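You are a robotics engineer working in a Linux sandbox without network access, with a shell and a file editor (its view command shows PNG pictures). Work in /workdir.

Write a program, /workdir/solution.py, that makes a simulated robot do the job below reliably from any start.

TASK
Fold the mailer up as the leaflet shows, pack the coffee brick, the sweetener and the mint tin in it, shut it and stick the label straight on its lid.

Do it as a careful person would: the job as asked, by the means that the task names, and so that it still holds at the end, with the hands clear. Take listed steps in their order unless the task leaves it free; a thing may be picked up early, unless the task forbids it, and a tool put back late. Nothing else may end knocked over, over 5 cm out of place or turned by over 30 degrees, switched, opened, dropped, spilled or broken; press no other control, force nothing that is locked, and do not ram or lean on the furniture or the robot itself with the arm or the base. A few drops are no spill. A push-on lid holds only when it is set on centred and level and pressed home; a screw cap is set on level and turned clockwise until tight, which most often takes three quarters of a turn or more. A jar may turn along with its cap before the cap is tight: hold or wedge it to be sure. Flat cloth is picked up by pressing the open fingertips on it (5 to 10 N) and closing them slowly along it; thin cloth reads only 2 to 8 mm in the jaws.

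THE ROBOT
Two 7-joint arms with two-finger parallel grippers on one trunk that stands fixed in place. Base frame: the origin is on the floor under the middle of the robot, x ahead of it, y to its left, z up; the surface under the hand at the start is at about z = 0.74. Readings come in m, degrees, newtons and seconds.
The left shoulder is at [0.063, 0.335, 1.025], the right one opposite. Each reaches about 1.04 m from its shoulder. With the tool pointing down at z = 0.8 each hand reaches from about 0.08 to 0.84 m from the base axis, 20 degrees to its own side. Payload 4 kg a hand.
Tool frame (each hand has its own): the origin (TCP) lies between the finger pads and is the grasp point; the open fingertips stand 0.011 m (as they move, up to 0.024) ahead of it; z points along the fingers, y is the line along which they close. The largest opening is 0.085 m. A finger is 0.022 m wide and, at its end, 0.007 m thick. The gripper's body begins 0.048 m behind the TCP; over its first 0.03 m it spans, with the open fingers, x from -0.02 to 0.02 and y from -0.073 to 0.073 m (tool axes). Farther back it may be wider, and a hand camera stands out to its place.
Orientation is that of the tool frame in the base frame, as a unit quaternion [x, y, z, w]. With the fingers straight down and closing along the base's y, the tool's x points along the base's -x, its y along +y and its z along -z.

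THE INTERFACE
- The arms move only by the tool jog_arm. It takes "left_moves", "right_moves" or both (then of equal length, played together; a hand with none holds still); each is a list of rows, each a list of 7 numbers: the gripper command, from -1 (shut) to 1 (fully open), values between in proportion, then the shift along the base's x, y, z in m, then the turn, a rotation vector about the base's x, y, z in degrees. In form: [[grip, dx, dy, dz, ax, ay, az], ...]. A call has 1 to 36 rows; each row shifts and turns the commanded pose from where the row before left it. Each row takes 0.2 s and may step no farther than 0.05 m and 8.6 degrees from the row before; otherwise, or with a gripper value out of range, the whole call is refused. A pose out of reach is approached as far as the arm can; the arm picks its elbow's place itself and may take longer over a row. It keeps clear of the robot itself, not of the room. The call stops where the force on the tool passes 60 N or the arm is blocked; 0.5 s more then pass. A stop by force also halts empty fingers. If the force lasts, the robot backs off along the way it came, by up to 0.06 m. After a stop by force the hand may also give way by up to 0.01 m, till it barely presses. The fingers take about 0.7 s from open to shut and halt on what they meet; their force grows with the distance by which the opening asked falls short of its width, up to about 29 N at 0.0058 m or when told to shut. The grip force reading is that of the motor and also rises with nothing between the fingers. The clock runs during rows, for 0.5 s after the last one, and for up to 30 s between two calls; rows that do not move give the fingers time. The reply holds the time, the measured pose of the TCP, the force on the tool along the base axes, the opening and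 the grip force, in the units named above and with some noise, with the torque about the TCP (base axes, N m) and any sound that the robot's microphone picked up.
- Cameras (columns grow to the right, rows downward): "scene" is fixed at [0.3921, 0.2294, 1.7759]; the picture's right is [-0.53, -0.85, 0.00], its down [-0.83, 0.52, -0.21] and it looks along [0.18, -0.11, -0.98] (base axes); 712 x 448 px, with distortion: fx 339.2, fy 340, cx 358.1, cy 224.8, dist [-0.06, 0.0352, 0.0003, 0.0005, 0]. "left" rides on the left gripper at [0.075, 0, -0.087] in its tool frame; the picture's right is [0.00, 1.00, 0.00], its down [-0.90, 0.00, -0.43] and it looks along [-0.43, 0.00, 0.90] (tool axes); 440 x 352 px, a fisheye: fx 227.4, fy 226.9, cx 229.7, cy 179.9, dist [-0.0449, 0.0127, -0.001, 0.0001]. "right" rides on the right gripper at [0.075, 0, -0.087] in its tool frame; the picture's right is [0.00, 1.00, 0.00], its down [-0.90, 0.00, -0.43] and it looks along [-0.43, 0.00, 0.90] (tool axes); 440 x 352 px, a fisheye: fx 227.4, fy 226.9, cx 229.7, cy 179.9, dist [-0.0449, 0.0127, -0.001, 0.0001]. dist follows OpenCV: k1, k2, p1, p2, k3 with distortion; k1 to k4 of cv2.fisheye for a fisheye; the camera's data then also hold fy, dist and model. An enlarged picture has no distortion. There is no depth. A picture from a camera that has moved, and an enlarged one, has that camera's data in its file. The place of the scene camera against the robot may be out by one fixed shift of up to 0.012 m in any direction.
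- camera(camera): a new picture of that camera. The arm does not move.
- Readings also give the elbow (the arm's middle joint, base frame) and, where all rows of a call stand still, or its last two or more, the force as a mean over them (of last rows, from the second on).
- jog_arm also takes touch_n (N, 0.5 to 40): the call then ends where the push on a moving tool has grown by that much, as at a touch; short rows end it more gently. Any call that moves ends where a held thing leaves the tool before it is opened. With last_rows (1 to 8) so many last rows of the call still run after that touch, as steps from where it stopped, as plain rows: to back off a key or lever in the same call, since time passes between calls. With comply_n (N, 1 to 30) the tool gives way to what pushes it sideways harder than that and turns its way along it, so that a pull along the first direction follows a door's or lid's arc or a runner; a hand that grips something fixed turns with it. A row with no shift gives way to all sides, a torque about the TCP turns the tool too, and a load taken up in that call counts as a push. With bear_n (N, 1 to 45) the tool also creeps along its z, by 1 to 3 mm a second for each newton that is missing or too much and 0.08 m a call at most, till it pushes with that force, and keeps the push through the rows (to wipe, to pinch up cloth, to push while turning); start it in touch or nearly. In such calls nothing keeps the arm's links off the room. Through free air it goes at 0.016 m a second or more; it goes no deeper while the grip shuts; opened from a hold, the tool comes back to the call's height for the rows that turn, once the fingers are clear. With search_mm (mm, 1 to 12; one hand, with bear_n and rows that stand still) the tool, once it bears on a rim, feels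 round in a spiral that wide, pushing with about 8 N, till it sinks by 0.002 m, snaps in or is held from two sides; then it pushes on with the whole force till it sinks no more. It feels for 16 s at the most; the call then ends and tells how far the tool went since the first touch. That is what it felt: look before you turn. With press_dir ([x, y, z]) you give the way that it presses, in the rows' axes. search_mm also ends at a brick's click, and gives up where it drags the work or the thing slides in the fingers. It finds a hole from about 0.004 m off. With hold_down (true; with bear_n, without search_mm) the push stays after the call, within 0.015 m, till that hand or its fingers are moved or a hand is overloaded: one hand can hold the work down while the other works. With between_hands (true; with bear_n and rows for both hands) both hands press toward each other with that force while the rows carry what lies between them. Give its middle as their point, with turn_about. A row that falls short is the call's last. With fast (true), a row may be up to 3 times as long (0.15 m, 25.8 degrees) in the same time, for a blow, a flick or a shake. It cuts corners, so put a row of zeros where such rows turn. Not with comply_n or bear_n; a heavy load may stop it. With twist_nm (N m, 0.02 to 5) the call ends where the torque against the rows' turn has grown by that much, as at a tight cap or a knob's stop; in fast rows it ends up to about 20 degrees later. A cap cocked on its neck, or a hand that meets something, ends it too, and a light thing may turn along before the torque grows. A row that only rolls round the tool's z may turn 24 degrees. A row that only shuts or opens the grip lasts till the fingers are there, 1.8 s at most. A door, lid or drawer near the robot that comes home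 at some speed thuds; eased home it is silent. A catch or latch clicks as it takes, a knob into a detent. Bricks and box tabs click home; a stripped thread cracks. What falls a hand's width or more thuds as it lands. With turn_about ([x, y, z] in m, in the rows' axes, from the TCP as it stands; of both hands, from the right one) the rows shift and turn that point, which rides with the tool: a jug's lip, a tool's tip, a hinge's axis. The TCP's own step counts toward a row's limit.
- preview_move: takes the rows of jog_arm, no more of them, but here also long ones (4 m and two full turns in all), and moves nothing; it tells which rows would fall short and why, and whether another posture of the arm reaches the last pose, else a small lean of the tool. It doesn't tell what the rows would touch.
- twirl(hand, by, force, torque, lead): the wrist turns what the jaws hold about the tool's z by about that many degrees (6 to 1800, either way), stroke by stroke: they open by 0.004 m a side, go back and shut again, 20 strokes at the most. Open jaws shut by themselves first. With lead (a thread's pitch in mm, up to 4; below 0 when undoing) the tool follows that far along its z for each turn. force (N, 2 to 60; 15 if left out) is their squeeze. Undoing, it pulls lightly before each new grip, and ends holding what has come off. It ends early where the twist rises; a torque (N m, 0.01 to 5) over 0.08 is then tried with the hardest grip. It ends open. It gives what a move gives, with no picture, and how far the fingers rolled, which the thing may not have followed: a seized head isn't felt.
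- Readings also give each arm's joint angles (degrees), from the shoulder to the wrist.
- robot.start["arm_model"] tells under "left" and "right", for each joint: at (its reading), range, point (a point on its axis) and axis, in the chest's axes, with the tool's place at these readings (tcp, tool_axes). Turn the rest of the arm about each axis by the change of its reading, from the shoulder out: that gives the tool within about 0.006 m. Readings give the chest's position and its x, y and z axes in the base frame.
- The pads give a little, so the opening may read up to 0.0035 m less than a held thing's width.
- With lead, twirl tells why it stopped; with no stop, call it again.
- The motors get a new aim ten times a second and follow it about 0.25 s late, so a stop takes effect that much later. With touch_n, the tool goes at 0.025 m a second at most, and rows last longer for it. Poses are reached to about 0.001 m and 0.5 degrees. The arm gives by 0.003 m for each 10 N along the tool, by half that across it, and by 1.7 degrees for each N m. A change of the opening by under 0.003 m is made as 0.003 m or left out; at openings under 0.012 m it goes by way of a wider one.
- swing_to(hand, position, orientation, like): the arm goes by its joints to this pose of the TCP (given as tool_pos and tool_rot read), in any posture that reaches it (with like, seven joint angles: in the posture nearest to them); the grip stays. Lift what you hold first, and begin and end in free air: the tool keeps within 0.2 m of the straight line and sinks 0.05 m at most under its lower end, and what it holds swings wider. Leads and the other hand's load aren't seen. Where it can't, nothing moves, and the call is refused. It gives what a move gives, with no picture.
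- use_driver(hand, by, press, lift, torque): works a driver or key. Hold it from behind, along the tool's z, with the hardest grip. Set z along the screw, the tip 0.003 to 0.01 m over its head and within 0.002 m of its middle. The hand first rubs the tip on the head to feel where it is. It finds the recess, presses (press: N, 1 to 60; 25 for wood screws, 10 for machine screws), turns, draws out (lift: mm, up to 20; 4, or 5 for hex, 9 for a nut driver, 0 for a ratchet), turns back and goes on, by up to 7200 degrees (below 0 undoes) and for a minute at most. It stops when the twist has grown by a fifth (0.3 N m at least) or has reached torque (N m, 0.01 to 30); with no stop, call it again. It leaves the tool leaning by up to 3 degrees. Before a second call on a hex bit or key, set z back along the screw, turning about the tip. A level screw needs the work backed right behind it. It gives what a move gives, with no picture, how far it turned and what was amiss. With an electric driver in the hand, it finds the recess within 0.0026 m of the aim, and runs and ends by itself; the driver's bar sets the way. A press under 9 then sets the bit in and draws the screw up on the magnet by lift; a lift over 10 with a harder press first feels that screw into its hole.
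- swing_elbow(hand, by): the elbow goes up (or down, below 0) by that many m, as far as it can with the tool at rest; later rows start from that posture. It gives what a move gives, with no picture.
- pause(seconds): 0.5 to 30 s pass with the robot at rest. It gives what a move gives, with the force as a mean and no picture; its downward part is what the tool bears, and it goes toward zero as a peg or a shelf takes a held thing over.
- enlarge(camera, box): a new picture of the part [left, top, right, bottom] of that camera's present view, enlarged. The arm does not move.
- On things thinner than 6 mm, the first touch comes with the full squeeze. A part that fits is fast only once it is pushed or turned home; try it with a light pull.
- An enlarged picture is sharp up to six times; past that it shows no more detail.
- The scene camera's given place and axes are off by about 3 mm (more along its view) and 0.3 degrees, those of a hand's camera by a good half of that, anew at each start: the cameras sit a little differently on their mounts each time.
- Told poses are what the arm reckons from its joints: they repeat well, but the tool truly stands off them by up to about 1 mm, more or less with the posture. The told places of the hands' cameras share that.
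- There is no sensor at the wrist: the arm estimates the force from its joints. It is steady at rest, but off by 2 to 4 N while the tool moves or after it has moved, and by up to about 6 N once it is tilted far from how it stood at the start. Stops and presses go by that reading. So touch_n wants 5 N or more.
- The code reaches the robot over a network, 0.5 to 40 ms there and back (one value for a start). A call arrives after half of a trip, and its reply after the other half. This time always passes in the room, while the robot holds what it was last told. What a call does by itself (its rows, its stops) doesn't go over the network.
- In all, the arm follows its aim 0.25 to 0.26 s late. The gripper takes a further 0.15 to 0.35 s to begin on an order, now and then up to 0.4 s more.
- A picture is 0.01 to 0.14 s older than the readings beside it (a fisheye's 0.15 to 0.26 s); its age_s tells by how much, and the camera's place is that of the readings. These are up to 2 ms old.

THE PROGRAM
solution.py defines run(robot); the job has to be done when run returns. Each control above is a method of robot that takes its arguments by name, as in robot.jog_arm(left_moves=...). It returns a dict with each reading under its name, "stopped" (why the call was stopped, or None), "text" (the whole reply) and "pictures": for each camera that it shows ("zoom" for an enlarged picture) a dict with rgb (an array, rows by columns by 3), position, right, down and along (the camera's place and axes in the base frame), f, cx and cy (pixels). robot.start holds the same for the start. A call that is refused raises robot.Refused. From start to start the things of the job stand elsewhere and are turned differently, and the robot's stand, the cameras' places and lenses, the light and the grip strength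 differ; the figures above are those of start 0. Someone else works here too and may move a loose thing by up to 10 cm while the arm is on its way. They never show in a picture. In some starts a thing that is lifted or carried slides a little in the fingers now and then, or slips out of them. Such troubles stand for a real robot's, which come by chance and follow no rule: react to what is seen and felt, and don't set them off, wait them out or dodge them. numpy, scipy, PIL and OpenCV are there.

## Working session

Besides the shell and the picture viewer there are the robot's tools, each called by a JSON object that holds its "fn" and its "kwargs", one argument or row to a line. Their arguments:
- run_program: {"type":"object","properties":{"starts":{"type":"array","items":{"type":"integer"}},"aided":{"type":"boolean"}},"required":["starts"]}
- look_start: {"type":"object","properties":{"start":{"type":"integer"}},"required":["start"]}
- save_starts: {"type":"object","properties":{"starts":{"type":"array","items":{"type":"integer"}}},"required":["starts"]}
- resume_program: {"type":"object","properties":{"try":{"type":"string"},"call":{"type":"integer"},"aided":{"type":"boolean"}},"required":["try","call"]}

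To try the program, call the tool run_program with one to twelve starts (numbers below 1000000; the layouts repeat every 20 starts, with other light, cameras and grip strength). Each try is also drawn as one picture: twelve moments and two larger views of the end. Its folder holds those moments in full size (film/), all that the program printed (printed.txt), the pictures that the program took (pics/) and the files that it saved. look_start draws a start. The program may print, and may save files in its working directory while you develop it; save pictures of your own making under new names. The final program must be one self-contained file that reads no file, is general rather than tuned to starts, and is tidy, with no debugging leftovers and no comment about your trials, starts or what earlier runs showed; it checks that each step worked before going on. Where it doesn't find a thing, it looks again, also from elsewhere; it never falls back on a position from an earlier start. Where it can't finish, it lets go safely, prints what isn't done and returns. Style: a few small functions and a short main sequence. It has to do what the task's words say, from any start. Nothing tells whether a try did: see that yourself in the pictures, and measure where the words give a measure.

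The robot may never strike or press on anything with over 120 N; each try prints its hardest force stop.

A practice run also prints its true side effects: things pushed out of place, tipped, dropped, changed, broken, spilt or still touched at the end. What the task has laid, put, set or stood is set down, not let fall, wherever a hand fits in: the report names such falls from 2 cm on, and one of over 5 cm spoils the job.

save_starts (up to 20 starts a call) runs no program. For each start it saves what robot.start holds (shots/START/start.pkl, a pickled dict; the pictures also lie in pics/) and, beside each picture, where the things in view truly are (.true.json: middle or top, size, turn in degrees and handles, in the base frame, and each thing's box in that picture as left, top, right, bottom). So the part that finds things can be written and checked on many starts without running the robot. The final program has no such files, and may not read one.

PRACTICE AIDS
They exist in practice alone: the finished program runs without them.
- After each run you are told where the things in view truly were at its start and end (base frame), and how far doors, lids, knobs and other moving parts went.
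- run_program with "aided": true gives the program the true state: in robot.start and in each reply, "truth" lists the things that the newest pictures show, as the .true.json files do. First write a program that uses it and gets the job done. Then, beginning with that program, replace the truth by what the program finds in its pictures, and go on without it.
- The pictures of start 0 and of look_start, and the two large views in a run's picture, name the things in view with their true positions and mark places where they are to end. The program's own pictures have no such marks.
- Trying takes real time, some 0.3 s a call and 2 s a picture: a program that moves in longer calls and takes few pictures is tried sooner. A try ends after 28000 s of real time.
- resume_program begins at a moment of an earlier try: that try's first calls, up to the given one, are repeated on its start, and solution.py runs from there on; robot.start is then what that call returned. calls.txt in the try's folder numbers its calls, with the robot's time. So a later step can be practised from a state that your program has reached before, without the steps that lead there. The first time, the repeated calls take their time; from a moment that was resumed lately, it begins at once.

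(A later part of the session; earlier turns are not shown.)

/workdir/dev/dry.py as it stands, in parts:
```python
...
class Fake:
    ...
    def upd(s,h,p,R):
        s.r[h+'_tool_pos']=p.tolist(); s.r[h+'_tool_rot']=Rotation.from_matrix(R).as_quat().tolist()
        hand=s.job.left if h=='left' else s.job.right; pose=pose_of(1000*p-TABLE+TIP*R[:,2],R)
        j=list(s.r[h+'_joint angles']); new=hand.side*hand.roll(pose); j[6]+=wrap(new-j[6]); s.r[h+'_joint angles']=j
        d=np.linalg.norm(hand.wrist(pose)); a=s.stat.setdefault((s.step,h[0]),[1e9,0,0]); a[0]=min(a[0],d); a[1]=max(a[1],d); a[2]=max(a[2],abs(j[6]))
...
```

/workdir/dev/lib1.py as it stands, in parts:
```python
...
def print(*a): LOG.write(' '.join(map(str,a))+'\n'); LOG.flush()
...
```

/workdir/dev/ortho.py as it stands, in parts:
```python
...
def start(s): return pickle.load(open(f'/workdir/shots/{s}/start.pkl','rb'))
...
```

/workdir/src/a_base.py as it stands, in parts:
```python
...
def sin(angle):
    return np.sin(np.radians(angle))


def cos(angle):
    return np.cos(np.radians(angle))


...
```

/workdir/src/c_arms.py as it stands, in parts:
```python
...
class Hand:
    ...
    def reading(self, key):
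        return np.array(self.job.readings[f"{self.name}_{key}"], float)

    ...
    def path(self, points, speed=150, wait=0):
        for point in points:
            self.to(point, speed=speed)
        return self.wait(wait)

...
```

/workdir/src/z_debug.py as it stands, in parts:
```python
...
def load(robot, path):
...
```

```bash
cd /workdir && cat sm.sh; for s in 30 31 34 21 26 27 32; do echo "#$s"; sed -n '/== 8 /,/== 12 /p' runs/088_start$s/log.txt | grep -E '^==|look' | sed -E 's/#[0-9]+ t=[0-9]+//; s/lbe=[-0-9]+ //; s/lfe=[-0-9]+ //' | cut -c1-130 | head -9; done
```

```text
#!/bin/bash
for d in runs/$1_start*; do echo "#### $d"; awk '/^==/{s=$2" "$3" "$4} /FAILED|BLOCKED|UNFIN|END|Trace|Error|SHORT|limit|blocked/{print s" :: "$0}' $d/log.txt | cut -c1-170; done
#30
== 8 fold_ears right 
  look13  472,32,-90 err 1.6,2.7,-0.4 q=0.50 bw=83 fw=89 tf=21
  look14  471,32,-91 err 0.9,2.3,0.2 q=0.53 bw=78 fw=81 rfe=89 rlw=20
== 9 square_walls right 
== 10 crease_inner_wall right 
  look15  475,34,-88 err 2.2,3.4,-0.4 q=0.57 bw=88 fw=89 riw=74 rlw=20
== 11 raise_outer_wall right 
== 12 roll_inner_wall right 
#31
== 8 fold_ears right 
  look15  501,-49,-90 err 1.8,1.8,-0.1 q=0.67 bw=80 fw=89 tf=22
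  look16  500,-49,-91 err 1.0,2.0,-0.0 q=0.70 bw=67 fw=81 rbe=83 rfe=88 rlw=56
== 9 square_walls right 
== 10 crease_inner_wall right 
  look17  500,-49,-91 err -14.0,-7.0,-13.0 q=0.11 bw=74 fw=89 rbe=83 rfe=88
== 11 raise_outer_wall right 
== 12 roll_inner_wall right 
#34
== 8 fold_ears right 
  look13  505,-44,-90 err 1.0,-0.7,-0.0 q=0.50 bw=83 fw=89 tf=21
  look14  505,-43,-91 err -0.2,-0.3,0.3 q=0.50 bw=79 fw=81 rbe=83 rfe=89 rlw=64
== 9 square_walls right 
== 10 crease_inner_wall right 
  look15  505,-40,-91 err 0.3,2.2,-0.5 q=0.51 bw=89 fw=89 rfe=89 riw=72 rlw=64
== 11 raise_outer_wall right 
== 12 roll_inner_wall right 
#21
== 8 fold_ears right 
  look13  471,36,-90 err 0.3,-0.3,0.2 q=0.50 bw=84 fw=89 tf=20
  look14  472,36,-90 err 1.4,0.3,-0.2 q=0.50 bw=79 fw=81 rbe=84 rfe=89
== 9 square_walls right 
== 10 crease_inner_wall right 
  look15  472,36,-90 err 0.9,0.1,0.0 q=0.57 bw=88 fw=89 rfe=89 riw=73
== 11 raise_outer_wall right 
== 12 roll_inner_wall right 
#26
== 8 fold_ears right 
  look13  492,35,-90 err -0.8,-0.9,0.0 q=0.73 bw=83 fw=87 tf=22
  look14  492,35,-90 err -0.7,-1.0,-0.0 q=0.67 bw=78 fw=79 rbe=83 rfe=87
== 9 square_walls right 
== 10 crease_inner_wall right 
  look15  493,38,-89 err -1.1,0.5,0.5 q=0.46 bw=87 fw=87 rfe=87 riw=73
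== 11 raise_outer_wall right 
== 12 roll_inner_wall right 
#27
== 8 fold_ears right 
  look15  471,-11,-90 err 2.8,0.3,-0.5 q=0.50 bw=82 fw=88 tf=21
  look16  471,-11,-91 err 2.6,0.3,-0.5 q=0.50 bw=76 fw=81 rbe=84 rfe=87
== 9 square_walls right 
== 10 crease_inner_wall right 
  look17  475,-8,-88 err 2.5,1.0,-0.1 q=0.57 bw=87 fw=89 rbe=84 rfe=87 riw=72
== 11 raise_outer_wall right 
== 12 roll_inner_wall right 
#32
== 8 fold_ears right 
  look13  503,35,-90 err 0.5,1.5,0.2 q=0.97 bw=82 fw=87 tf=21
  look14  503,34,-90 err 0.1,1.0,-0.3 q=0.50 bw=77 fw=79 rbe=85 rfe=90 rlw=22
== 9 square_walls right 
== 10 crease_inner_wall right 
  look15  502,38,-89 err -2.1,4.4,-0.1 q=0.57 bw=88 fw=87 rfe=90 riw=64 rlw=22
== 11 raise_outer_wall right 
== 12 roll_inner_wall right 
```

```bash
cd /workdir && sed -n '/== 19 /,/== 20 /p' runs/088_start32/log.txt | cut -c1-150; echo;  sed -n '/== 18 /,/== 23 /p' runs/088_start26/log.txt | cut -c1-150 | grep -v "^  good.*err" 
```

```text
== 19 pack coffee brick #167 t=393
    . #168 t=398 l 286,-39,149 e6,1,-1 F-0,3,4 o80.2 j-21,25,-28,105,-166,-53,77 | r 429,-93,270 e0,-0,0 F0,1,-0 o0.0 j-28,7,-22,102,3,71,-85
    . #169 t=400 l 331,-105,269 e0,0,-1 F0,4,2 o80.2 j-35,8,-30,102,-176,-71,94
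   swing #170 t=415 -32,8,-27,102,4,71,-85
    . #171 t=417 l 280,-41,150 e0,-1,0 F2,3,1 o80.2 j-18,24,-25,105,12,54,-102
  look21 #174 t=417 500,47,-91 err 0.1,1.6,0.2 q=1.36 fw=89 lfe=90 liw=87 low=90 lwt=92 tf=26
  good coffee brick 476,424 err 0.5,1.8,-1.0
  good sweetener 731,353 err 3.0,-0.2,2.0
  good mint tin 822,344 err -0.5,-0.2,28.0
    . #177 t=424 l 376,-31,130 e-0,-1,0 F0,5,2 o80.2 j-71,35,-65,120,36,30,11
  good coffee brick 476,421 err 0.5,-1.2,-1.0
    . #179 t=428 l 374,-31,49 e-0,-2,1 F2,2,0 o47.9 j-56,39,-43,126,47,12,3
    . #180 t=430 l 265,-1,49 e-0,-1,1 F3,3,1 o47.9 j6,29,3,130,27,-1,-30
   STOP #181 stopped in row 4 (left hand): the held thing left the tool; the commanded pose is now the measured one
    . #182 t=433 l 34,2,75 e-0,-0,-0 F1,3,2 o0.0 j45,32,10,113,24,19,-58
  FAILED
    . #183 t=436 l 34,2,289 e-0,-0,-1 F1,4,2 o0.0 j39,14,2,93,15,56,-44
    . #184 t=436 r 428,-94,290 e0,0,0 F0,1,-0 o0.0 j-28,6,-21,99,2,75,-84
    . #185 t=440 l 332,-105,269 e-0,-0,-1 F0,4,1 o0.0 j13,6,25,103,-3,71,-78 | r 428,-94,270 e-0,-0,-0 F1,1,0 o0.0 j-27,7,-21,102,3,71,-84
   MOVED coffee brick 475,422,751 -> 498,287,751 180.0 0
  look22 #188 t=440 500,47,-91 err -0.0,1.9,-0.0 q=0.93 liw=87 low=90 lwt=92 tf=24
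== 19 pack coffee brick #188 t=440
    . #189 t=442 l 280,-40,149 e-0,0,-1 F1,3,3 o79.9 j16,22,21,106,-9,53,-80 | r 428,-92,270 e-0,-0,-0 F1,1,0 o0.0 j-27,7,-21,102,3,71,-85
  look23 #192 t=442 500,47,-91 err 0.0,2.1,0.3 q=1.29 fw=89 liw=87 low=90 lwt=92 tf=24
  good coffee brick 498,288 err 0.0,1.3,-2.0
  good sweetener 731,353 err 3.0,-0.2,2.0
  good mint tin 822,344 err -0.5,-0.2,28.0
    . #195 t=448 l 240,-5,129 e-1,-0,-1 F2,4,2 o79.9 j7,17,-0,125,8,16,-12
  good coffee brick 501,287 err 3.0,-0.2,1.0
    . #197 t=453 l 239,-3,48 e-0,-1,-0 F3,3,1 o48.3 j13,30,7,130,8,-0,-16
    . #198 t=454 l 264,-1,47 e-1,-1,-1 F0,3,0 o48.3 j4,30,2,130,11,-1,-13
   STOP #199 stopped in row 11 (left hand): the held thing left the tool; the commanded pose is now the measured one
    . #200 t=457 l 34,2,75 e-0,-0,0 F2,2,2 o0.0 j52,33,21,114,4,17,-39
  FAILED
    . #201 t=460 l 34,2,290 e0,-0,-0 F0,3,-1 o0.0 j55,14,23,94,7,55,-36
    . #202 t=460 r 428,-95,290 e-0,-0,-0 F0,1,-1 o0.0 j-27,6,-21,99,2,75,-84
    . #203 t=464 l 332,-104,270 e0,0,-0 F0,4,2 o0.0 j34,7,48,104,-6,72,-74 | r 428,-95,270 e-0,-0,-0 F0,0,1 o0.0 j-27,7,-21,102,3,71,-84
   MOVED coffee brick 498,287,751 -> 479,84,754 176.0 0
  look24 #206 t=464 500,47,-91 err -0.1,1.9,0.1 q=0.93 liw=87 low=90 lwt=92 tf=24
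== 19 pack coffee brick #206 t=464
    . #207 t=466 l 280,-40,149 e0,-0,-1 F0,4,3 o80.9 j30,25,41,107,-20,55,-69 | r 428,-94,270 e-0,-0,-0 F-0,0,1 o0.0 j-27,7,-21,102,3,71,-84
  look25 #210 t=466 500,47,-91 err -0.4,2.1,0.3 q=1.29 fw=89 liw=87 low=90 lwt=92 tf=24
  good coffee brick 481,77 err 2.0,-7.2,4.0
  good sweetener 731,353 err 3.0,-0.2,2.0
  good mint tin 822,344 err -0.5,-0.2,28.0
== 20 pack sweetener #212 t=466

== 18 roll_inner_wall left #153 t=357
    . #155 t=376 l 101,3,18 e2,3,13 F8,-0,30 o79.0 j-1,51,-51,118,-88,-48,68
    . #156 t=379 l 101,3,18 e1,3,13 F8,-1,43 o80.6 j-0,51,-51,118,-89,-48,68
    . #157 t=387 l 101,3,16 e-0,0,-1 F8,-1,45 o81.7 j-0,51,-50,118,-89,-47,68
    . #158 t=394 l 100,3,16 e-0,0,-1 F9,-1,45 o82.8 j0,51,-50,118,-89,-47,68
    . #159 t=397 l 100,3,15 e-0,0,-0 F9,-1,44 o83.2 j0,51,-50,118,-89,-47,68
    . #160 t=405 l 101,3,15 e0,0,-1 F10,-1,45 o84.0 j0,51,-50,118,-89,-46,68
    . #161 t=413 l 101,3,15 e-0,0,-0 F9,-1,43 o84.4 j0,51,-49,118,-89,-46,68
    . #162 t=414 l 101,3,17 e1,3,-8 F7,10,25 o81.7 j1,50,-48,118,-89,-46,68
  FAILED
    . #163 t=418 l 99,-4,278 e-3,-7,-12 F0,0,-2 o81.7 j-17,27,-76,99,-131,-67,110
    . #164 t=422 r 29,-12,290 e1,-1,0 F-3,-1,-1 o0.0 j-15,31,-56,87,-1,57,-122
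    . #165 t=425 l 357,-102,258 e-2,-6,-12 F-2,-1,0 o81.7 j-65,17,-72,104,-162,-72,78 | r 400,-88,271 e-0,-1,1 F-1,-0,0 o0.0 j-52,11,-51,101,9,72,-92
    . #166 t=426 l 359,-96,270 e-0,0,-0 F-1,-0,-0 o81.7 j-64,18,-72,101,-162,-74,79
   swing #167 t=441 -33,8,-28,102,4,72,-85
    . #168 t=442 l 359,-96,271 e-0,0,1 F-1,-0,-0 o81.7 j-33,8,-28,102,4,72,-86
  look20 #171 t=442 489,14,-91 err -1.8,-1.6,0.0 q=1.00 lfe=91 liw=116 llw=86 low=62 lwt=-5
== 18 place_for_side left #171 t=442
== 18 roll_inner_wall left #172 t=442
    . #173 t=446 r 56,-5,116 e1,-0,1 F-3,1,-2 o0.0 j-16,44,-49,104,6,31,-116
  look21 #176 t=446 489,15,-91 err -1.5,-1.1,-0.0 q=1.14 bw=89 fw=90 liw=116 llw=86 lid=-4 riw=98 row=90 rwt=82 tf=25
    . #177 t=448 r 26,-6,15 e1,-1,1 F-3,-0,-2 o0.0 j-6,54,-41,106,10,17,-117
    . #178 t=450 r 26,-6,8 e0,1,15 F1,-2,26 o0.0 j-6,55,-40,106,10,16,-117
    . #179 t=450 r 26,-6,8 e-3,3,17 F-1,-2,30 o0.0 j-7,55,-40,107,10,15,-116
   STOP #181 stopped in row 23 (left hand): the held thing left the tool; the commanded pose is now the measured one
    . #182 t=466 l 100,-1,12 e0,-1,7 F1,-6,20 o9.5 j53,40,26,121,-56,5,20
    . #183 t=469 l 100,-0,11 e0,-0,6 F4,-11,44 o9.5 j52,40,25,122,-56,4,21
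   TEXT #184 heard: click, click
    . #184 t=473 l 98,-0,8 e-2,-0,-3 F2,-11,43 o13.7 j50,40,22,121,-56,4,21
    . #185 t=474 l 99,-1,9 e-1,-1,-16 F-4,-3,9 o29.6 j52,40,24,121,-55,5,20
== 19 pack coffee brick #185 t=474
    . #186 t=480 l 285,-38,146 e5,2,-4 F1,-1,-0 o80.2 j53,41,79,109,-43,68,-48 | r 396,-83,269 e-0,-1,-1 F0,2,-2 o0.0 j-50,11,-48,101,8,72,-91
  look22 #189 t=480 490,14,-91 err -0.9,-0.4,-0.1 q=1.21 fw=90 lbe=90 lfe=90 liw=86 llw=64 low=90 lwt=93 tf=25
    . #192 t=486 l 350,-54,130 e0,1,-0 F0,-1,-1 o80.2 j29,32,47,105,-20,61,48
  good coffee brick None coffee brick: None
  FAILED
    . #194 t=489 l 350,-55,289 e-0,0,-1 F-1,-1,-1 o80.2 j34,21,53,87,-11,86,41
    . #195 t=490 r 395,-84,288 e-1,-2,-2 F-1,0,-1 o0.0 j-50,9,-48,99,7,75,-90
    . #196 t=494 l 364,-97,270 e-1,1,-0 F-1,1,-0 o80.2 j60,21,92,104,-22,77,-53 | r 395,-83,268 e-1,-1,-2 F-1,-0,-0 o0.0 j-49,10,-48,102,8,72,-91
  look23 #199 t=494 490,14,-91 err -1.3,-0.3,0.1 q=1.54 llw=64 low=90 lwt=93 rwt=81
== 19 pack coffee brick #199 t=494
    . #200 t=496 l 280,-40,149 e-0,0,-1 F-0,1,0 o80.2 j53,37,74,109,-40,65,-53 | r 396,-84,270 e0,-0,0 F-1,1,1 o0.0 j-49,10,-48,101,8,72,-90
  look24 #203 t=496 490,14,-91 err -0.8,-0.5,-0.2 q=1.29 fw=90 liw=86 llw=64 low=90 lwt=93 tf=25
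    . #206 t=502 l 350,-53,129 e-0,1,-1 F-0,-1,0 o80.2 j46,42,87,121,-57,65,-88
    . #208 t=510 l 351,-53,48 e0,1,-0 F0,0,-1 o48.3 j22,39,36,109,-24,49,48
    . #209 t=515 l 265,2,47 e-0,2,-1 F-1,0,-1 o47.9 j-1,33,-12,115,18,25,157
    . #210 t=518 l 33,4,75 e-1,2,-0 F-0,1,0 o47.9 j29,38,-11,97,18,41,131
    . #211 t=519 l 33,4,24 e-1,2,-1 F-0,1,1 o47.9 j30,42,-9,99,20,34,128
    . #212 t=520 l 33,4,9 e-1,2,0 F-0,1,3 o47.9 j31,44,-8,99,21,32,127
    . #213 t=523 l 33,-30,130 e-0,3,0 F0,-0,-1 o54.0 j30,30,-13,99,17,46,129
== 20 pack sweetener #213 t=523
    . #214 t=531 l 281,-40,150 e1,0,0 F-1,0,-0 o80.2 j45,29,57,109,-28,58,-64 | r 395,-83,270 e0,-0,0 F-1,-0,-3 o0.0 j-49,10,-47,101,8,72,-90
   MOVED coffee brick 444,364,751 -> 496,46,754 178.0 0
  look25 #217 t=531 490,14,-91 err -0.8,-1.4,-0.3 q=1.21 fw=90 liw=86 llw=65 low=90 lwt=93 tf=25
    . #220 t=535 l 292,243,130 e1,1,-0 F-2,0,0 o80.2 j28,49,38,73,-23,47,-19
    . #222 t=540 l 292,244,48 e1,0,0 F0,-1,-0 o45.2 j26,55,35,77,-27,37,-16
    . #223 t=542 l 266,0,49 e1,0,1 F-1,1,0 o45.2 j12,29,5,130,-21,-1,14
    . #224 t=545 l -31,2,74 e1,0,-1 F-1,0,-2 o45.2 j75,43,42,102,-26,29,-23
    . #225 t=546 l -30,2,25 e2,0,-0 F-0,0,1 o45.2 j72,47,37,104,-29,22,-21
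    . #226 t=548 l -10,2,10 e1,0,1 F-1,-0,2 o45.2 j68,47,33,107,-30,17,-18
    . #227 t=551 l -8,-33,130 e2,0,0 F-2,1,-1 o51.3 j82,34,49,107,-21,33,-25
== 21 pack mint tin #227 t=551
    . #228 t=554 l 281,-39,151 e1,1,1 F-1,-0,0 o80.2 j50,33,68,109,-36,62,-56 | r 396,-82,270 e0,-0,0 F0,1,-2 o0.0 j-49,10,-47,101,8,72,-90
   MOVED coffee brick 496,46,754 -> 496,68,754 174.0 0
   MOVED sweetener 742,302,750 -> 495,3,753 179.0 0
  look26 #231 t=554 490,14,-91 err -0.8,-1.3,-0.3 q=1.29 fw=90 liw=86 llw=65 low=90 lwt=93 tf=25
    . #234 t=559 l 348,340,130 e1,1,0 F0,-0,-1 o80.2 j5,59,29,46,-38,62,37
    . #236 t=564 l 350,344,48 e0,0,0 F-0,0,-2 o50.2 j4,64,28,49,-41,54,41
    . #237 t=567 l 266,1,48 e1,1,0 F0,2,-1 o50.2 j-9,39,1,105,-32,45,125
    . #238 t=570 l -64,-3,75 e1,1,0 F1,1,0 o50.2 j31,41,1,93,-31,40,84
    . #239 t=572 l -66,-2,35 e-1,2,10 F0,-2,15 o50.2 j30,45,-2,94,-33,34,87
    . #240 t=575 l -65,-38,131 e1,1,1 F1,0,-1 o55.9 j34,33,1,97,-28,43,78
== 22 place_for_lid  #240 t=575
    . #241 t=581 l 365,-98,270 e1,1,-0 F-1,1,1 o55.9 j38,7,54,104,-7,72,-73 | r 45,-68,141 e0,0,1 F1,1,-0 o60.8 j14,37,-42,93,27,61,-155
   MOVED coffee brick 496,68,754 -> 509,-67,754 158.0 0
   MOVED sweetener 495,3,753 -> 491,-132,753 163.0 0
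   MOVED mint tin 841,355,750 -> 487,-57,776 -82.0 0
  look27 #245 t=581 487,-121,-107 err -1.9,-0.5,0.1 q=1.39 bw=89 fw=89 lfe=90 liw=87 llw=83 low=90 lwt=93 riw=98 rwt=81 tf=25
  FAILED
    . #246 t=583 l 456,-228,291 e1,1,1 F-0,-0,-1 o69.9 j39,6,54,101,-5,75,-74
    . #247 t=586 r -68,-90,292 e0,0,2 F-1,-1,-2 o70.7 j12,29,-46,76,20,84,-148
    . #248 t=589 l 456,-228,270 e1,1,0 F-1,-1,-2 o69.9 j38,8,54,104,-7,72,-73 | r 273,-8,271 e-0,0,1 F-1,-1,-1 o70.7 j-44,9,-41,101,7,72,-89
  look28 #251 t=589 489,-122,-107 err -0.5,-0.6,0.0 q=2.00 rfe=90 riw=98 row=90 rwt=81 tf=25
== 22 place_for_lid  #251 t=589
    . #252 t=592 l 455,-230,270 e1,1,0 F1,1,-0 o69.9 j38,8,54,104,-7,72,-73 | r 45,-68,141 e-0,-0,1 F-0,-1,-1 o60.8 j0,27,-38,107,21,53,-155
  look29 #255 t=592 487,-121,-108 err -2.0,-0.5,-0.6 q=2.32 bw=89 fw=89 llw=83 lwt=93 riw=98 row=90 rwt=81 tf=25
    . #256 t=596 r 45,-67,36 e-0,0,1 F1,-0,-2 o2.7 j12,36,-22,114,23,34,-157
    . #257 t=601 r 45,-67,131 e0,-0,1 F-3,1,-2 o60.4 j21,37,-30,89,21,60,-146
== 23 fold_flap  #257 t=601
```

```bash
cd /workdir && grep -E '^==|^    \.|swing' runs/088_start20/log.txt | sed -E 's/ e[-0-9,]+ F[-0-9,]+ o[0-9.]+//g' | head -16 | cut -c1-150; for s in 21 27; do echo "## $s"; sed -n '/== 22 /,$p' runs/088_start$s/log.txt | grep -E '^==|^    \.|swing|BLOCK' | sed -E 's/ e[-0-9,]+ F[-0-9,]+ o[0-9.]+//g' | cut -c1-150 | head -24; done; grep -n -B3 -A3 "left the tool" runs/085_start33/log.txt | sed -n '/pack/,$p' | head -12 | cut -c1-150
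```

```text
== 0 survey  #0 t=0
    . #1 t=9 l 380,401,270 j129,-7,136,103,5,71,-84 | r 379,400,271 j10,6,20,103,-2,72,-79
== 1 slide_blank  #5 t=9
    . #6 t=19 l 183,-83,110 j169,-27,139,116,25,46,-128 | r 182,83,112 j26,35,15,92,-11,54,-102
    . #10 t=21 l 183,-82,10 j172,-42,143,120,47,34,-147 | r 182,83,11 j24,45,13,95,-14,42,-100
    . #11 t=23 l 175,-74,0 j174,-44,144,118,47,35,-148 | r 173,72,1 j26,46,13,97,-15,39,-102
    . #12 t=24 l 185,-70,0 j173,-43,145,118,46,33,-151 | r 146,110,1 j26,50,12,86,-13,45,-99
    . #13 t=26 l 183,-83,110 j160,-30,129,116,32,48,-139 | r 181,83,112 j26,41,14,80,-11,60,-100
== 2 crease_front_wall  #16 t=26
    . #17 t=30 l 28,-150,110 j175,-58,94,111,60,76,-103 | r 30,46,114 j10,44,-8,88,-39,52,-81
    . #21 t=32 r -0,45,13 j11,55,-10,88,-43,41,-75
    . #22 t=33 r 0,45,9 j11,55,-11,88,-44,40,-73
    . #23 t=34 r 0,44,9 j10,55,-12,89,-44,38,-72
    . #33 t=43 l 28,-145,290 j171,-47,77,92,46,97,-94
    . #34 t=47 r 4,37,270 j15,33,-4,75,-35,69,-98
    . #35 t=50 l 360,-97,269 j110,-43,74,104,41,90,-132 | r 404,-104,250 j1,7,11,106,-0,68,-81
## 21
== 22 place_for_lid  #210 t=472
    . #211 t=478 l 342,-68,270 j42,8,58,104,-7,72,-72 | r 44,-67,140 j25,34,-28,93,18,58,-148
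    . #215 t=482 r 44,-66,35 j28,43,-24,99,23,43,-152
    . #216 t=485 r 44,-66,131 j22,37,-28,89,19,59,-145
== 23 fold_flap  #216 t=485
    . #217 t=487 l 231,-2,291 j42,25,52,81,-19,83,-80 | r 133,-14,141 j-26,42,-51,102,1,39,-105
    . #221 t=489 r 103,-14,67 j-18,50,-45,104,4,28,-106
    . #222 t=491 r 102,-13,64 j-19,51,-46,105,4,27,-105
    . #223 t=492 r 101,-14,64 j-18,50,-45,105,3,27,-105
    . #225 t=501 l 228,1,268 j42,27,52,83,-21,80,-79
== 24 fold_wing left #228 t=501
    . #231 t=520 l 221,-20,190 j-20,31,9,114,-62,70,144
== 25 fold_wing right #234 t=520
    . #236 t=529 l 134,-16,141 j22,34,35,106,-56,67,-47 | r 241,41,200 j-50,87,-104,88,45,71,54
    . #240 t=530 l 104,-17,67 j22,41,30,109,-66,59,-40
    . #241 t=532 l 105,-16,63 j21,42,29,109,-67,59,-38
    . #242 t=533 l 105,-17,63 j21,42,29,110,-67,58,-38
    . #244 t=544 r 219,-20,190 j-42,34,-34,116,127,-45,-51
  BLOCKED out of reach l 104,-16,62 j21,42,29,110,-67,58,-38 | r 407,-113,262 j39,64,129,106,128,-117,-176
    . #255 t=559 r 408,-115,272 j39,62,129,105,129,-118,-175
    . #256 t=564 l 103,-20,275 j29,22,37,94,-46,78,-69
    . #266 t=573 l 348,-113,291 j32,6,45,100,-4,76,-76
    . #268 t=574 r 414,-121,277 j39,62,131,105,130,-117,-175
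## 27
== 22 place_for_lid  #212 t=501
    . #213 t=507 l 386,-55,271 j24,7,37,103,-4,72,-76 | r 45,-69,140 j18,31,-31,98,19,56,-143
    . #217 t=511 r 45,-68,36 j22,41,-25,104,25,41,-148
    . #218 t=514 r 45,-67,131 j22,37,-28,89,19,59,-146
== 23 fold_flap  #218 t=514
    . #219 t=516 l 231,-0,289 j32,22,35,81,-13,81,-87 | r 134,-15,141 j-26,42,-51,103,2,39,-106
    . #223 t=518 r 104,-16,67 j-19,50,-47,106,7,28,-109
    . #224 t=520 r 104,-15,64 j-20,51,-47,106,6,26,-107
    . #225 t=521 r 104,-15,63 j-20,51,-47,106,7,26,-108
    . #227 t=531 l 229,-0,269 j33,24,37,83,-14,78,-85
== 24 fold_wing left #230 t=531
    . #233 t=550 l 220,-22,189 j-22,31,6,114,-62,69,143
== 25 fold_wing right #236 t=550
    . #238 t=559 l 135,-16,141 j21,33,33,105,-55,66,-49 | r 240,41,200 j-51,87,-105,88,46,71,53
    . #242 t=561 l 105,-16,68 j21,41,28,108,-64,58,-41
    . #243 t=563 l 107,-16,62 j19,42,27,109,-66,58,-38
    . #244 t=564 l 106,-16,60 j19,42,27,110,-67,57,-37
  BLOCKED the hold on the mailer is lost l 103,-20,44 j20,43,26,110,-68,56,-37 | r 220,-20,190 j-43,34,-35,117,126,-44,-50
    . #247 t=576 r 220,-20,290 j-43,21,-33,110,130,-59,-65
    . #248 t=580 l 103,-20,291 j27,21,35,92,-45,79,-71
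    . #258 t=595 l 348,-113,291 j29,5,42,101,-4,75,-76
    . #260 t=596 r 406,-114,275 j40,61,129,104,129,-118,-175
```

```bash
cd /workdir && python3 - <<'EOF'
import pickle,numpy as np
np.set_printoptions(precision=3,suppress=True)
s=pickle.load(open('shots/0/start.pkl','rb'))
for h in ('left','right'):
    m=s['arm_model'][h]
    for k,v in m.items():
        if isinstance(v,list) and isinstance(v[0],dict):
            for j in v: print(h,j)
        else: print(h,k,v)
EOF
cat dev/dry.py
```

```text
left at [27.75, 26.08, 50.57, 91.56, -20.89, 72.23, -153.63]
left range [[-175.0, 175.0], [-126.0, 126.0], [-175.0, 175.0], [2.0, 145.0], [-175.0, 175.0], [-117.0, 117.0], [-175.0, 175.0]]
left point [[0.06, 0.33, -0.1284], [0.0625, 0.3348, 0.0], [0.1473, 0.2973, 0.189], [0.2312, 0.2486, 0.3758], [0.4112, 0.3312, 0.3103], [0.5017, 0.3759, 0.2782], [0.502, 0.3758, 0.1107]]
left axis [[0.0, 0.0, -1.0], [0.4656, 0.885, 0.0], [0.3891, -0.2047, 0.8982], [-0.3182, 0.8851, 0.3396], [0.8536, 0.4233, -0.3036], [-0.4444, 0.8959, -0.0002], [0.0016, 0.0006, -1.0]]
left slides [False, False, False, False, False, False, False]
left tcp [0.5022, 0.3759, -0.0313]
left tool_axes [[-1.0, -0.0002, -0.0016], [-0.0002, 1.0, 0.0006], [0.0016, 0.0006, -1.0]]
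right at [-8.51, 31.5, -45.84, 78.88, 22.45, 78.82, 142.51]
right range [[-175.0, 175.0], [-126.0, 126.0], [-175.0, 175.0], [2.0, 145.0], [-175.0, 175.0], [-117.0, 117.0], [-175.0, 175.0]]
right point [[0.06, -0.33, -0.1284], [0.0592, -0.3353, 0.0], [0.167, -0.3579, 0.1794], [0.2725, -0.3692, 0.3611], [0.4319, -0.2402, 0.3234], [0.5145, -0.177, 0.303], [0.5145, -0.1767, 0.1355]]
right axis [[0.0, 0.0, 1.0], [0.148, 0.989, 0.0], [-0.5168, 0.0773, -0.8526], [-0.5019, 0.7795, 0.3749], [-0.7802, -0.5951, 0.1927], [-0.6064, 0.7952, 0.0001], [-0.001, -0.0009, 1.0]]
right slides [False, False, False, False, False, False, False]
right tcp [0.5147, -0.1766, -0.0065]
right tool_axes [[-1.0, 0.0028, -0.001], [0.0028, 1.0, 0.0009], [0.001, 0.0009, -1.0]]
import sys,pickle,json,glob
for f in ('a_base','b_vision','c_arms','d_steps'): exec(open(f'/workdir/src/{f}.py').read())
time.sleep=lambda t:None
def truth(s):
    T={}
    for f in glob.glob(f'/workdir/shots/{s}/pics/*.true.json'):
        j=json.load(open(f))
        for t in (j if isinstance(j,list) else j['things']): T[t['name']]=t
    return T
TF=lambda t:Frame(t['centre'][0]*1000,t['centre'][1]*1000,t['yaw'])
class Fake:
    class Refused(Exception): pass
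    def __init__(s,st): s.start=st; s.r={k:v for k,v in st.items() if k not in('pictures',)}; s.r['text']=''; s.r['left_contact_force']=s.r['right_contact_force']=[0,0,32]; s.stat={}; s.step=''; s.t={}
    def upd(s,h,p,R):
        s.r[h+'_tool_pos']=p.tolist(); s.r[h+'_tool_rot']=Rotation.from_matrix(R).as_quat().tolist()
        hand=s.job.left if h=='left' else s.job.right; pose=pose_of(1000*p-TABLE+TIP*R[:,2],R)
        j=list(s.r[h+'_joint angles']); new=hand.side*hand.roll(pose); j[6]+=wrap(new-j[6]); s.r[h+'_joint angles']=j
        d=np.linalg.norm(hand.wrist(pose)); a=s.stat.setdefault((s.step,h[0]),[1e9,0,0]); a[0]=min(a[0],d); a[1]=max(a[1],d); a[2]=max(a[2],abs(j[6]))
    def jog_arm(s,**k):
        for h in ('left','right'):
            rows=k.get(h+'_moves')
            if not rows: continue
            n=len(rows); assert n<=36
            for r in rows:
                assert np.linalg.norm(r[1:4])<=0.05 and np.linalg.norm(r[4:])<=8.6,(s.step,r)
                s.upd(h,np.array(s.r[h+'_tool_pos'])+r[1:4],turn(r[4:])@Rotation.from_quat(s.r[h+'_tool_rot']).as_matrix())
            o=(r[0]+1)*42.5; s.r[h+'_opening']=max(o,48 if 'pack' in s.step else 2.8)/1000
        s.t[s.step]=s.t.get(s.step,0)+0.5+0.2*n
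        return dict(s.r,stopped=None,text='heard: click, click' if k.get('bear_n')==44 else '')
    def swing_to(s,hand,position,orientation,like):
        s.upd(hand,np.array(position),Rotation.from_quat(orientation).as_matrix()); s.t[s.step]=s.t.get(s.step,0)+10; return dict(s.r,stopped=None)
def look(job,*a): job.stand(); return True
Job.look=Job.glance=look; Job.sees_past=lambda *a:True; Job.picture=lambda *a:None; Job.close_up=lambda *a:None
calibrate=lambda j:None; fit_edges=lambda p,l,e,f:(f,99)
for s in map(int,sys.argv[1:]) if sys.argv[1:] else range(20):
    st=pickle.load(open(f'/workdir/shots/{s}/start.pkl','rb')); T=truth(s); rb=Fake(st); job=rb.job=Job(rb); job.pictures=[type('P',(),dict(sample=lambda s,l,p:1-p[...,2]/86))()]*3
    near,far=table_depth(job.scene); table_depth_=table_depth
    G=dict(globals()); table_depth=lambda p:(near,far); search_label=lambda *a:TF(T['label']); search_card=lambda *a:TF(T['mailer']); find_good=lambda p,n,a:TF(T[n])
    o='%2d'%s
    for pl,step,*a in plan(job):
        rb.step=step.__name__+''.join('.'+getattr(x,'name',x)[0] for x in a); b=job.box
        attempt(job,pl,step,*a)
        if step.__name__.startswith(('slide','place')) and 'label' not in rb.step:
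            area=RIGHT_AREA+RIGHT_ROOM if rb.step.endswith('.r') else LEFT_AREA+LEFT_ROOM if rb.step.endswith('.l') else BLANK_AREA if 'lid' not in rb.step else [(-105,105,-70,70)]
            o+=' %.0f,%.0f(c%.0f)'%(job.box.x,job.box.y,crowding(job,job.box,area))
    print(o,'t=%.0f'%sum(rb.t.values()),*['%s/%s:%.0f-%.0f,%.0f'%(*k,*v) for k,v in rb.stat.items() if (v[0]<262 or v[1]>715 or v[2]>160) and k[0]!='survey'])
    table_depth=table_depth_
print({k:round(v) for k,v in rb.t.items()})
```

{"fn": "save_starts", "kwargs": {
  "starts": [20,21,26,27,32,42,58,77]
}}

```text
shots/20: start.pkl, pics/000_scene.true.json, pics/000_right.true.json, pics/000_left.true.json
shots/21: start.pkl, pics/000_scene.true.json, pics/000_right.true.json, pics/000_left.true.json
shots/26: start.pkl, pics/000_scene.true.json, pics/000_right.true.json, pics/000_left.true.json
shots/27: start.pkl, pics/000_scene.true.json, pics/000_right.true.json, pics/000_left.true.json
shots/32: start.pkl, pics/000_scene.true.json, pics/000_right.true.json, pics/000_left.true.json
shots/42: start.pkl, pics/000_scene.true.json, pics/000_right.true.json, pics/000_left.true.json
shots/58: start.pkl, pics/000_scene.true.json, pics/000_right.true.json, pics/000_left.true.json
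shots/77: start.pkl, pics/000_scene.true.json, pics/000_right.true.json, pics/000_left.true.json
```

```bash
cd /workdir && python3 - <<'EOF'
import pickle,numpy as np,glob
for s in list(range(20))+[20,21,26,27]:
    try: d=pickle.load(open(f'shots/{s}/start.pkl','rb'))
    except Exception as e: continue
    print(s,*[(np.round(d[h+'_joint angles']).astype(int).tolist(),np.round(np.array(d[h+'_tool_pos'])*1000).astype(int).tolist()) for h in('left','right')])
EOF
for r in 086_start77 086_start42; do sed -n '/== 25 /,/== 26 /p' runs/$r/log.txt | grep -E '^==|^    \.|swing|BLOCK' | sed -E 's/ e[-0-9,]+ F[-0-9,]+ o[0-9.]+//g' | cut -c1-150 | grep -E ' r |swing'; done; grep -h -A1 -B2 "left the tool" runs/085_start33/log.txt | tail -5 | cut -c1-120; grep -l swing_elbow runs/*/calls.txt | head
```

```text
0 ([28, 26, 51, 92, -21, 72, -154], [502, 376, 994]) ([-8, 32, -46, 79, 22, 79, 142], [515, -176, 1018])
1 ([-37, 38, -68, 84, 36, 81, 149], [523, 327, 1005]) ([12, 35, -28, 68, 16, 80, 142], [536, -89, 1009])
2 ([-18, 37, -55, 80, 30, 79, 143], [536, 225, 1000]) ([-15, 32, -50, 84, 25, 75, 142], [506, -200, 1000])
3 ([28, 22, 52, 83, -18, 83, -156], [498, 382, 1064]) ([40, 17, -4, 82, 1, 81, 135], [375, -32, 1070])
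4 ([24, 33, 49, 77, -25, 81, -155], [561, 367, 1014]) ([0, 33, -38, 75, 20, 79, 142], [525, -142, 1012])
5 ([36, 32, 64, 85, -29, 80, -152], [524, 344, 1014]) ([5, 36, -34, 76, 20, 74, 140], [531, -116, 978])
6 ([-44, 28, -69, 84, 26, 86, 155], [472, 331, 1070]) ([19, 23, -21, 76, 8, 82, 140], [453, -77, 1058])
7 ([35, 34, 72, 91, -33, 80, -139], [502, 396, 999]) ([12, 37, -29, 70, 17, 78, 140], [537, -82, 988])
8 ([-7, 22, -28, 87, 10, 74, 158], [488, 238, 1022]) ([-2, 19, -39, 84, 12, 82, 142], [436, -145, 1069])
9 ([-12, 27, -40, 88, 18, 72, 149], [498, 216, 994]) ([-18, 32, -55, 84, 26, 78, 142], [501, -211, 1012])
10 ([-2, 16, -34, 88, 9, 78, 147], [428, 168, 1057]) ([-22, 33, -62, 84, 29, 80, 140], [498, -217, 1022])
11 ([-6, 30, -40, 78, 19, 79, 146], [514, 178, 1026]) ([-2, 20, -40, 82, 13, 83, 142], [437, -142, 1079])
12 ([20, 30, 50, 90, -23, 72, -147], [515, 419, 977]) ([40, 20, -5, 90, 2, 70, 135], [375, -30, 1007])
13 ([27, 17, 60, 93, -15, 79, -145], [434, 450, 1053]) ([35, 16, -9, 87, 3, 77, 136], [373, -50, 1049])
14 ([1, 10, -22, 90, 4, 81, 157], [412, 205, 1084]) ([10, 21, -28, 79, 10, 82, 142], [446, -113, 1070])
15 ([-36, 28, -67, 90, 27, 79, 146], [467, 278, 1032]) ([9, 23, -31, 81, 12, 80, 139], [448, -103, 1050])
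16 ([-36, 41, -68, 78, 38, 85, 151], [545, 342, 1011]) ([16, 22, -23, 76, 9, 84, 141], [451, -92, 1075])
17 ([22, 24, 40, 90, -16, 72, -160], [507, 369, 1000]) ([22, 23, -17, 78, 6, 80, 142], [453, -78, 1049])
18 ([4, 33, -34, 75, 18, 77, 143], [528, 130, 999]) ([-13, 17, -48, 87, 13, 82, 144], [425, -178, 1073])
19 ([8, 20, -31, 79, 10, 84, 142], [444, 118, 1077]) ([40, 38, 73, 91, -37, 79, -143], [520, -350, 977])
20 ([132, -44, 78, 90, 44, 98, 129], [457, 294, 1070]) ([16, 23, -25, 77, 10, 82, 140], [452, -85, 1061])
21 ([17, 26, 56, 77, -21, 88, -144], [501, 462, 1078]) ([2, 33, -39, 71, 20, 83, 142], [528, -131, 1032])
26 ([29, 27, 50, 86, -21, 76, -158], [520, 350, 1009]) ([34, 16, -11, 83, 3, 81, 135], [374, -43, 1070])
27 ([32, 30, 58, 82, -25, 82, -153], [525, 358, 1032]) ([1, 21, -40, 81, 14, 82, 139], [443, -126, 1066])
    . #222 t=517 l 135,-16,141 j-12,32,-14,104,-33,49,-68 | r 240,41,199 j-48,87,-105,85,46,73,55
    . #230 t=533 r 220,-20,189 j-61,80,-98,113,53,45,31
    . #251 t=525 l 134,-14,141 j27,36,43,106,-59,72,-45 | r 240,41,200 j-12,40,8,91,-56,80,135
    . #259 t=540 r 220,-19,190 j1,31,26,118,-72,73,146
--
== 26 shut_lid  #295 t=628
    . #298 t=650 r 0,-36,114 e0,-1,-1 F0,1,-1 o83.2 j17,55,-46,66,29,78,-149
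   STOP #299 stopped in row 4 (left hand): the held thing left the tool; the commanded pose is now the measured one
    . #300 t=653 l 189,-20,170 e-1,0,-0 F2,0,-1 o59.2 j2,36,28,103,-57,80,-36 | r 230,-20,200 e0,-0,0 F-1,0,1 o83.2 j-16
```

```bash
cd /workdir && cat > dev/arm.py <<'EOF'
# a joint-level model of one arm: FK from arm_model, least-norm IK
import numpy as np
from scipy.spatial.transform import Rotation as Ro
def rod(a,t):
    K=np.array([[0,-a[2],a[1]],[a[2],0,-a[0]],[-a[1],a[0],0]]); return np.eye(3)+np.sin(t)*K+(1-np.cos(t))*K@K
class Arm:
    def __init__(s,m,chest=(0,0,1.025)):
        s.q0=np.radians(m['at']); s.q=s.q0.copy(); s.lim=np.radians(m['range']); s.P=np.array(m['point'])+chest
        s.A=np.array(m['axis']); s.A/=np.linalg.norm(s.A,axis=1)[:,None]; s.p0=np.array(m['tcp'])+chest; s.R0=Ro.from_matrix(np.array(m['tool_axes']).T).as_matrix()
    def fk(s,q):
        R,t=np.eye(3),np.zeros(3); ax=[];pt=[]
        for i in range(7):
            ax.append(R@s.A[i]); pt.append(R@s.P[i]+t); r=rod(s.A[i],q[i]-s.q0[i]); t=t+R@(s.P[i]-r@s.P[i]); R=R@r
        p=R@s.p0+t; ax=np.array(ax); pt=np.array(pt)
        return p,R@s.R0,np.vstack([np.cross(ax,p-pt).T,ax.T]),pt
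    def solve(s,p,R,q,iters=6,lam=0.01,w=0.3,like=None,k=0.):
        for _ in range(iters):
            a,b,J,_p=s.fk(q); M=R@b.T; v=np.array([M[2,1]-M[1,2],M[0,2]-M[2,0],M[1,0]-M[0,1]])/2; n=np.linalg.norm(v); v=v*np.arctan2(n,(np.trace(M)-1)/2)/max(n,1e-12)
            e=np.r_[p-a,w*v]; J=J*np.array([1,1,1,w,w,w])[:,None]
            if np.linalg.norm(e)<2e-4 and not k: break
            for _ in range(2):
                H=J.T@np.linalg.inv(J@J.T+lam**2*np.eye(6)); d=H@e
                if k: d=d+(np.eye(7)-H@J)@(like-q)*k
                out=(q+d<s.lim[:,0])|(q+d>s.lim[:,1])
                if not out.any(): break
                J=J*~out
            q=np.clip(q+d/max(1,abs(d).max()/.25),*s.lim.T)
        return q,np.linalg.norm(e[:3])*1000,np.degrees(np.linalg.norm(e[3:])/w)
EOF
python3 - <<'EOF'
s=open('/workdir/dev/dry.py').read()
s=s.replace("time.sleep=lambda t:None","time.sleep=lambda t:None\nsys.path.insert(0,'/workdir/dev'); from arm import Arm\nimport os; V=os.environ.get('V'); K=float(os.environ.get('K',0))\nif os.environ.get('X'): exec(open(os.environ['X']).read())")
s=s.replace("s.stat={};","s.arm={h:Arm(st['arm_model'][h]) for h in('left','right')}; s.ev=[]; s.stat={};")
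a=s.index("        j=list(s.r[h+'_joint angles'])"); b=s.index("    def jog_arm")
s=s[:a]+'''        A=s.arm[h]; A.q,ep,er=A.solve(p,R,A.q); j=np.degrees(A.q); s.r[h+'_joint angles']=j.tolist(); s.r[h+'_elbow']=A.fk(A.q)[3][3].tolist()
        a=s.stat.setdefault((s.step,h[0]),[]); a.append([*j,ep,er])
'''+s[b:]
s=s.replace("        s.t[s.step]=s.t.get(s.step,0)+0.5+0.2*n\n","        s.t[s.step]=s.t.get(s.step,0)+0.5+0.2*n\n        if V: print('   ',s.step,*[h.name[0]+' '+','.join('%.0f'%v for v in h.where)+' j'+','.join('%.0f'%v for v in h.reading('joint angles')) for h in s.job.hands if h.name+'_moves' in k])\n")
s=s.replace("        s.upd(hand,np.array(position)","        A=s.arm[hand]; old=A.q; R=Rotation.from_quat(orientation).as_matrix(); A.q=A.solve(np.array(position),R,np.radians(like),iters=30,like=np.radians(like),k=.3)[0]; s.ev.append('swing:%s/%s:%.0f'%(s.step,hand[0],np.degrees(abs(A.q-old).max())))\n        if V: print('    swing',np.degrees(old).round(),np.degrees(A.q).round())\n        s.upd(hand,np.array(position)")
a=s.index("    print(o,'t=")
b=s.index("    table_depth=table_depth_\n")
s=s[:a]+'''    notes=[]
    for k,v in rb.stat.items():
        v=np.array(v); n=''
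        if v[:,7].max()>3 or v[:,8].max()>2: n+=' SHORT%.0f,%.0f'%(v[:,7].max(),v[:,8].max())
        if v[:,1].min()<3: n+=' j2=%.0f'%v[:,1].min()
        if v[:,5].min()<8 and 'label' not in k[0]: n+=' j6=%.0f'%v[:,5].min()
        if abs(v[:,2]).max()>90: n+=' j3=%.0f'%abs(v[:,2]).max()
        if n: notes.append('%s/%s%s;'%(*k,n))
    print(o,'t=%.0f'%sum(rb.t.values()),*rb.ev,'\\n   ',*notes)
'''+s[b:]
s=s[:s.index("print({k:round")]
open('/workdir/dev/dry2.py','w').write(s)
EOF
export OMP_NUM_THREADS=1 OPENBLAS_NUM_THREADS=1; time V=1 python3 dev/dry2.py 21 > /tmp/o.txt; tail -2 /tmp/o.txt; grep -E "survey|slide|crease_flap|fold_flap|fold_wing.r" /tmp/o.txt | grep " j" | cut -c1-130 | head -40; grep -E '^==|^    \.|swing' runs/088_start21/log.txt | sed -E 's/ e[-0-9,]+ F[-0-9,]+ o[0-9.]+//g' | sed -n '1,9p;/== 4 /,/== 5 /p' | cut -c1-130
```

```text
21 461,65(c0) 400,30(c0) 470,30(c0) 470,30(c0) 510,30(c0) t=538 swing:pack.c/l:175 swing:take_label/r:77 swing:lay_label/r:148 swing:lay_label/r:187 
    fold_ears.r/r j6=-15; roll_inner_wall.r/r j6=-26; roll_inner_wall.l/l j6=-7; pack.c/l j6=-72; pack.s/l j6=-9; lay_label/r SHORT29,6 j3=130; press_label/r SHORT12,3 j3=130;
    survey l 462,501,315 j17,26,56,77,-21,88,-144 r 131,528,269 j2,33,-39,71,20,83,142
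    slide_blank l 228,-183,270 j25,6,38,103,-4,72,-76 r 502,26,270 j2,6,12,103,-1,71,-80
    slide_blank l 182,-83,110 j23,29,29,106,-18,49,-59 r 182,83,110 j30,40,6,81,-5,59,-129
    slide_blank l 182,-83,10 j18,40,22,111,-26,34,-53 r 182,83,10 j30,49,5,86,-6,46,-128
    slide_blank l 171,-72,-1 j19,42,22,110,-27,33,-54 r 171,72,-1 j31,50,5,86,-6,44,-130
    slide_blank l 171,-72,-1 j33,36,23,127,-36,23,-70 r 171,72,-1 j26,48,1,90,-1,42,-115
    crease_flap l 45,-66,130 j70,23,36,114,-18,49,-114 r 410,-0,270 j-12,6,-4,102,0,71,-82
    crease_flap l 50,180,115 j17,43,17,89,-56,61,-61
    crease_flap l 20,180,14 j17,54,13,90,-63,52,-52
    crease_flap l 21,178,-7 j17,56,12,90,-65,50,-50
    crease_flap r 45,335,130 j13,70,-26,21,6,84,-21
    crease_flap r 45,336,-1 j11,76,-26,32,7,68,-18
    crease_flap r 45,327,32 j10,72,-26,35,7,68,-20
    crease_flap r 45,352,32 j13,78,-26,20,7,77,-18
    crease_flap r 45,336,-1 j11,76,-26,32,7,68,-18
    crease_flap r 45,319,43 j10,70,-27,38,6,67,-20
    crease_flap r 45,277,46 j8,63,-27,54,6,58,-22
    fold_flap l 350,-110,270 j59,20,89,104,-20,76,-55 r 45,-67,130 j75,46,63,91,-43,70,-93
    fold_flap r 134,-15,141 j39,38,49,105,-65,71,-49
    fold_flap r 104,-15,67 j39,46,44,108,-75,66,-42
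    fold_flap r 105,-17,46 j38,48,43,109,-77,64,-39
    fold_flap l 230,-0,290 j52,34,77,82,-33,90,-68
    fold_flap l 192,8,269 j54,37,75,82,-36,88,-71
    fold_wing.r l 220,-20,190 j-17,31,13,114,-63,72,145 r 100,-17,28 j38,50,41,109,-80,63,-38
    fold_wing.r l 134,-15,141 j25,34,38,106,-58,68,-47
    fold_wing.r l 104,-15,67 j25,42,34,109,-67,61,-39
    fold_wing.r l 105,-17,46 j24,45,32,110,-70,60,-36
    fold_wing.r r 240,40,200 j-8,41,15,91,-58,84,137
    fold_wing.r r 91,19,130 j8,36,4,124,-103,48,154
== 0 survey  #0 t=0
    . #1 t=9 l 379,401,269 j24,6,37,103,-4,71,-76 | r 381,399,270 j1,6,11,103,-1,71,-80
== 1 slide_blank  #5 t=9
    . #6 t=19 l 183,-83,109 j22,30,26,104,-17,50,-61 | r 183,83,108 j30,41,7,80,-5,60,-128
    . #10 t=21 l 183,-83,9 j17,40,21,110,-25,34,-54 | r 183,83,11 j30,48,7,86,-7,46,-127
    . #11 t=22 l 174,-73,0 j19,42,21,109,-25,34,-55 | r 174,73,1 j31,49,6,86,-6,44,-130
    . #12 t=26 l 82,-152,0 j34,36,23,126,-35,23,-72 | r 215,81,1 j24,47,1,91,-2,41,-113
    . #13 t=28 l 183,-82,110 j45,20,38,123,-19,42,-85 | r 183,83,111 j23,38,2,85,-2,57,-111
== 2 crease_front_wall  #16 t=28
== 4 crease_flap  #40 t=73
    . #41 t=76 l 49,181,115 j14,43,14,88,-53,60,-62 | r 46,334,131 j13,70,-23,19,3,86,-20
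    . #45 t=78 l 19,180,13 j16,54,10,89,-61,51,-54
    . #46 t=80 l 19,181,9 j15,54,9,89,-62,50,-52
    . #47 t=80 l 19,181,9 j14,54,9,90,-63,50,-51
    . #48 t=83 r 46,337,2 j11,76,-23,30,3,69,-17
    . #49 t=87 r 45,314,33 j10,70,-23,40,2,66,-19
    . #50 t=88 r 45,338,32 j12,75,-22,26,2,74,-18
    . #51 t=90 r 46,338,2 j12,76,-22,29,2,70,-17
    . #52 t=94 r 46,312,45 j10,68,-22,41,2,66,-19
    . #53 t=95 r 45,274,44 j9,63,-23,54,1,59,-20
    . #54 t=99 r 64,304,130 j9,62,-22,39,0,75,-19
== 5 raise_lid  #57 t=99
real	0m12.505s
user	0m11.905s
sys	0m0.408s
```

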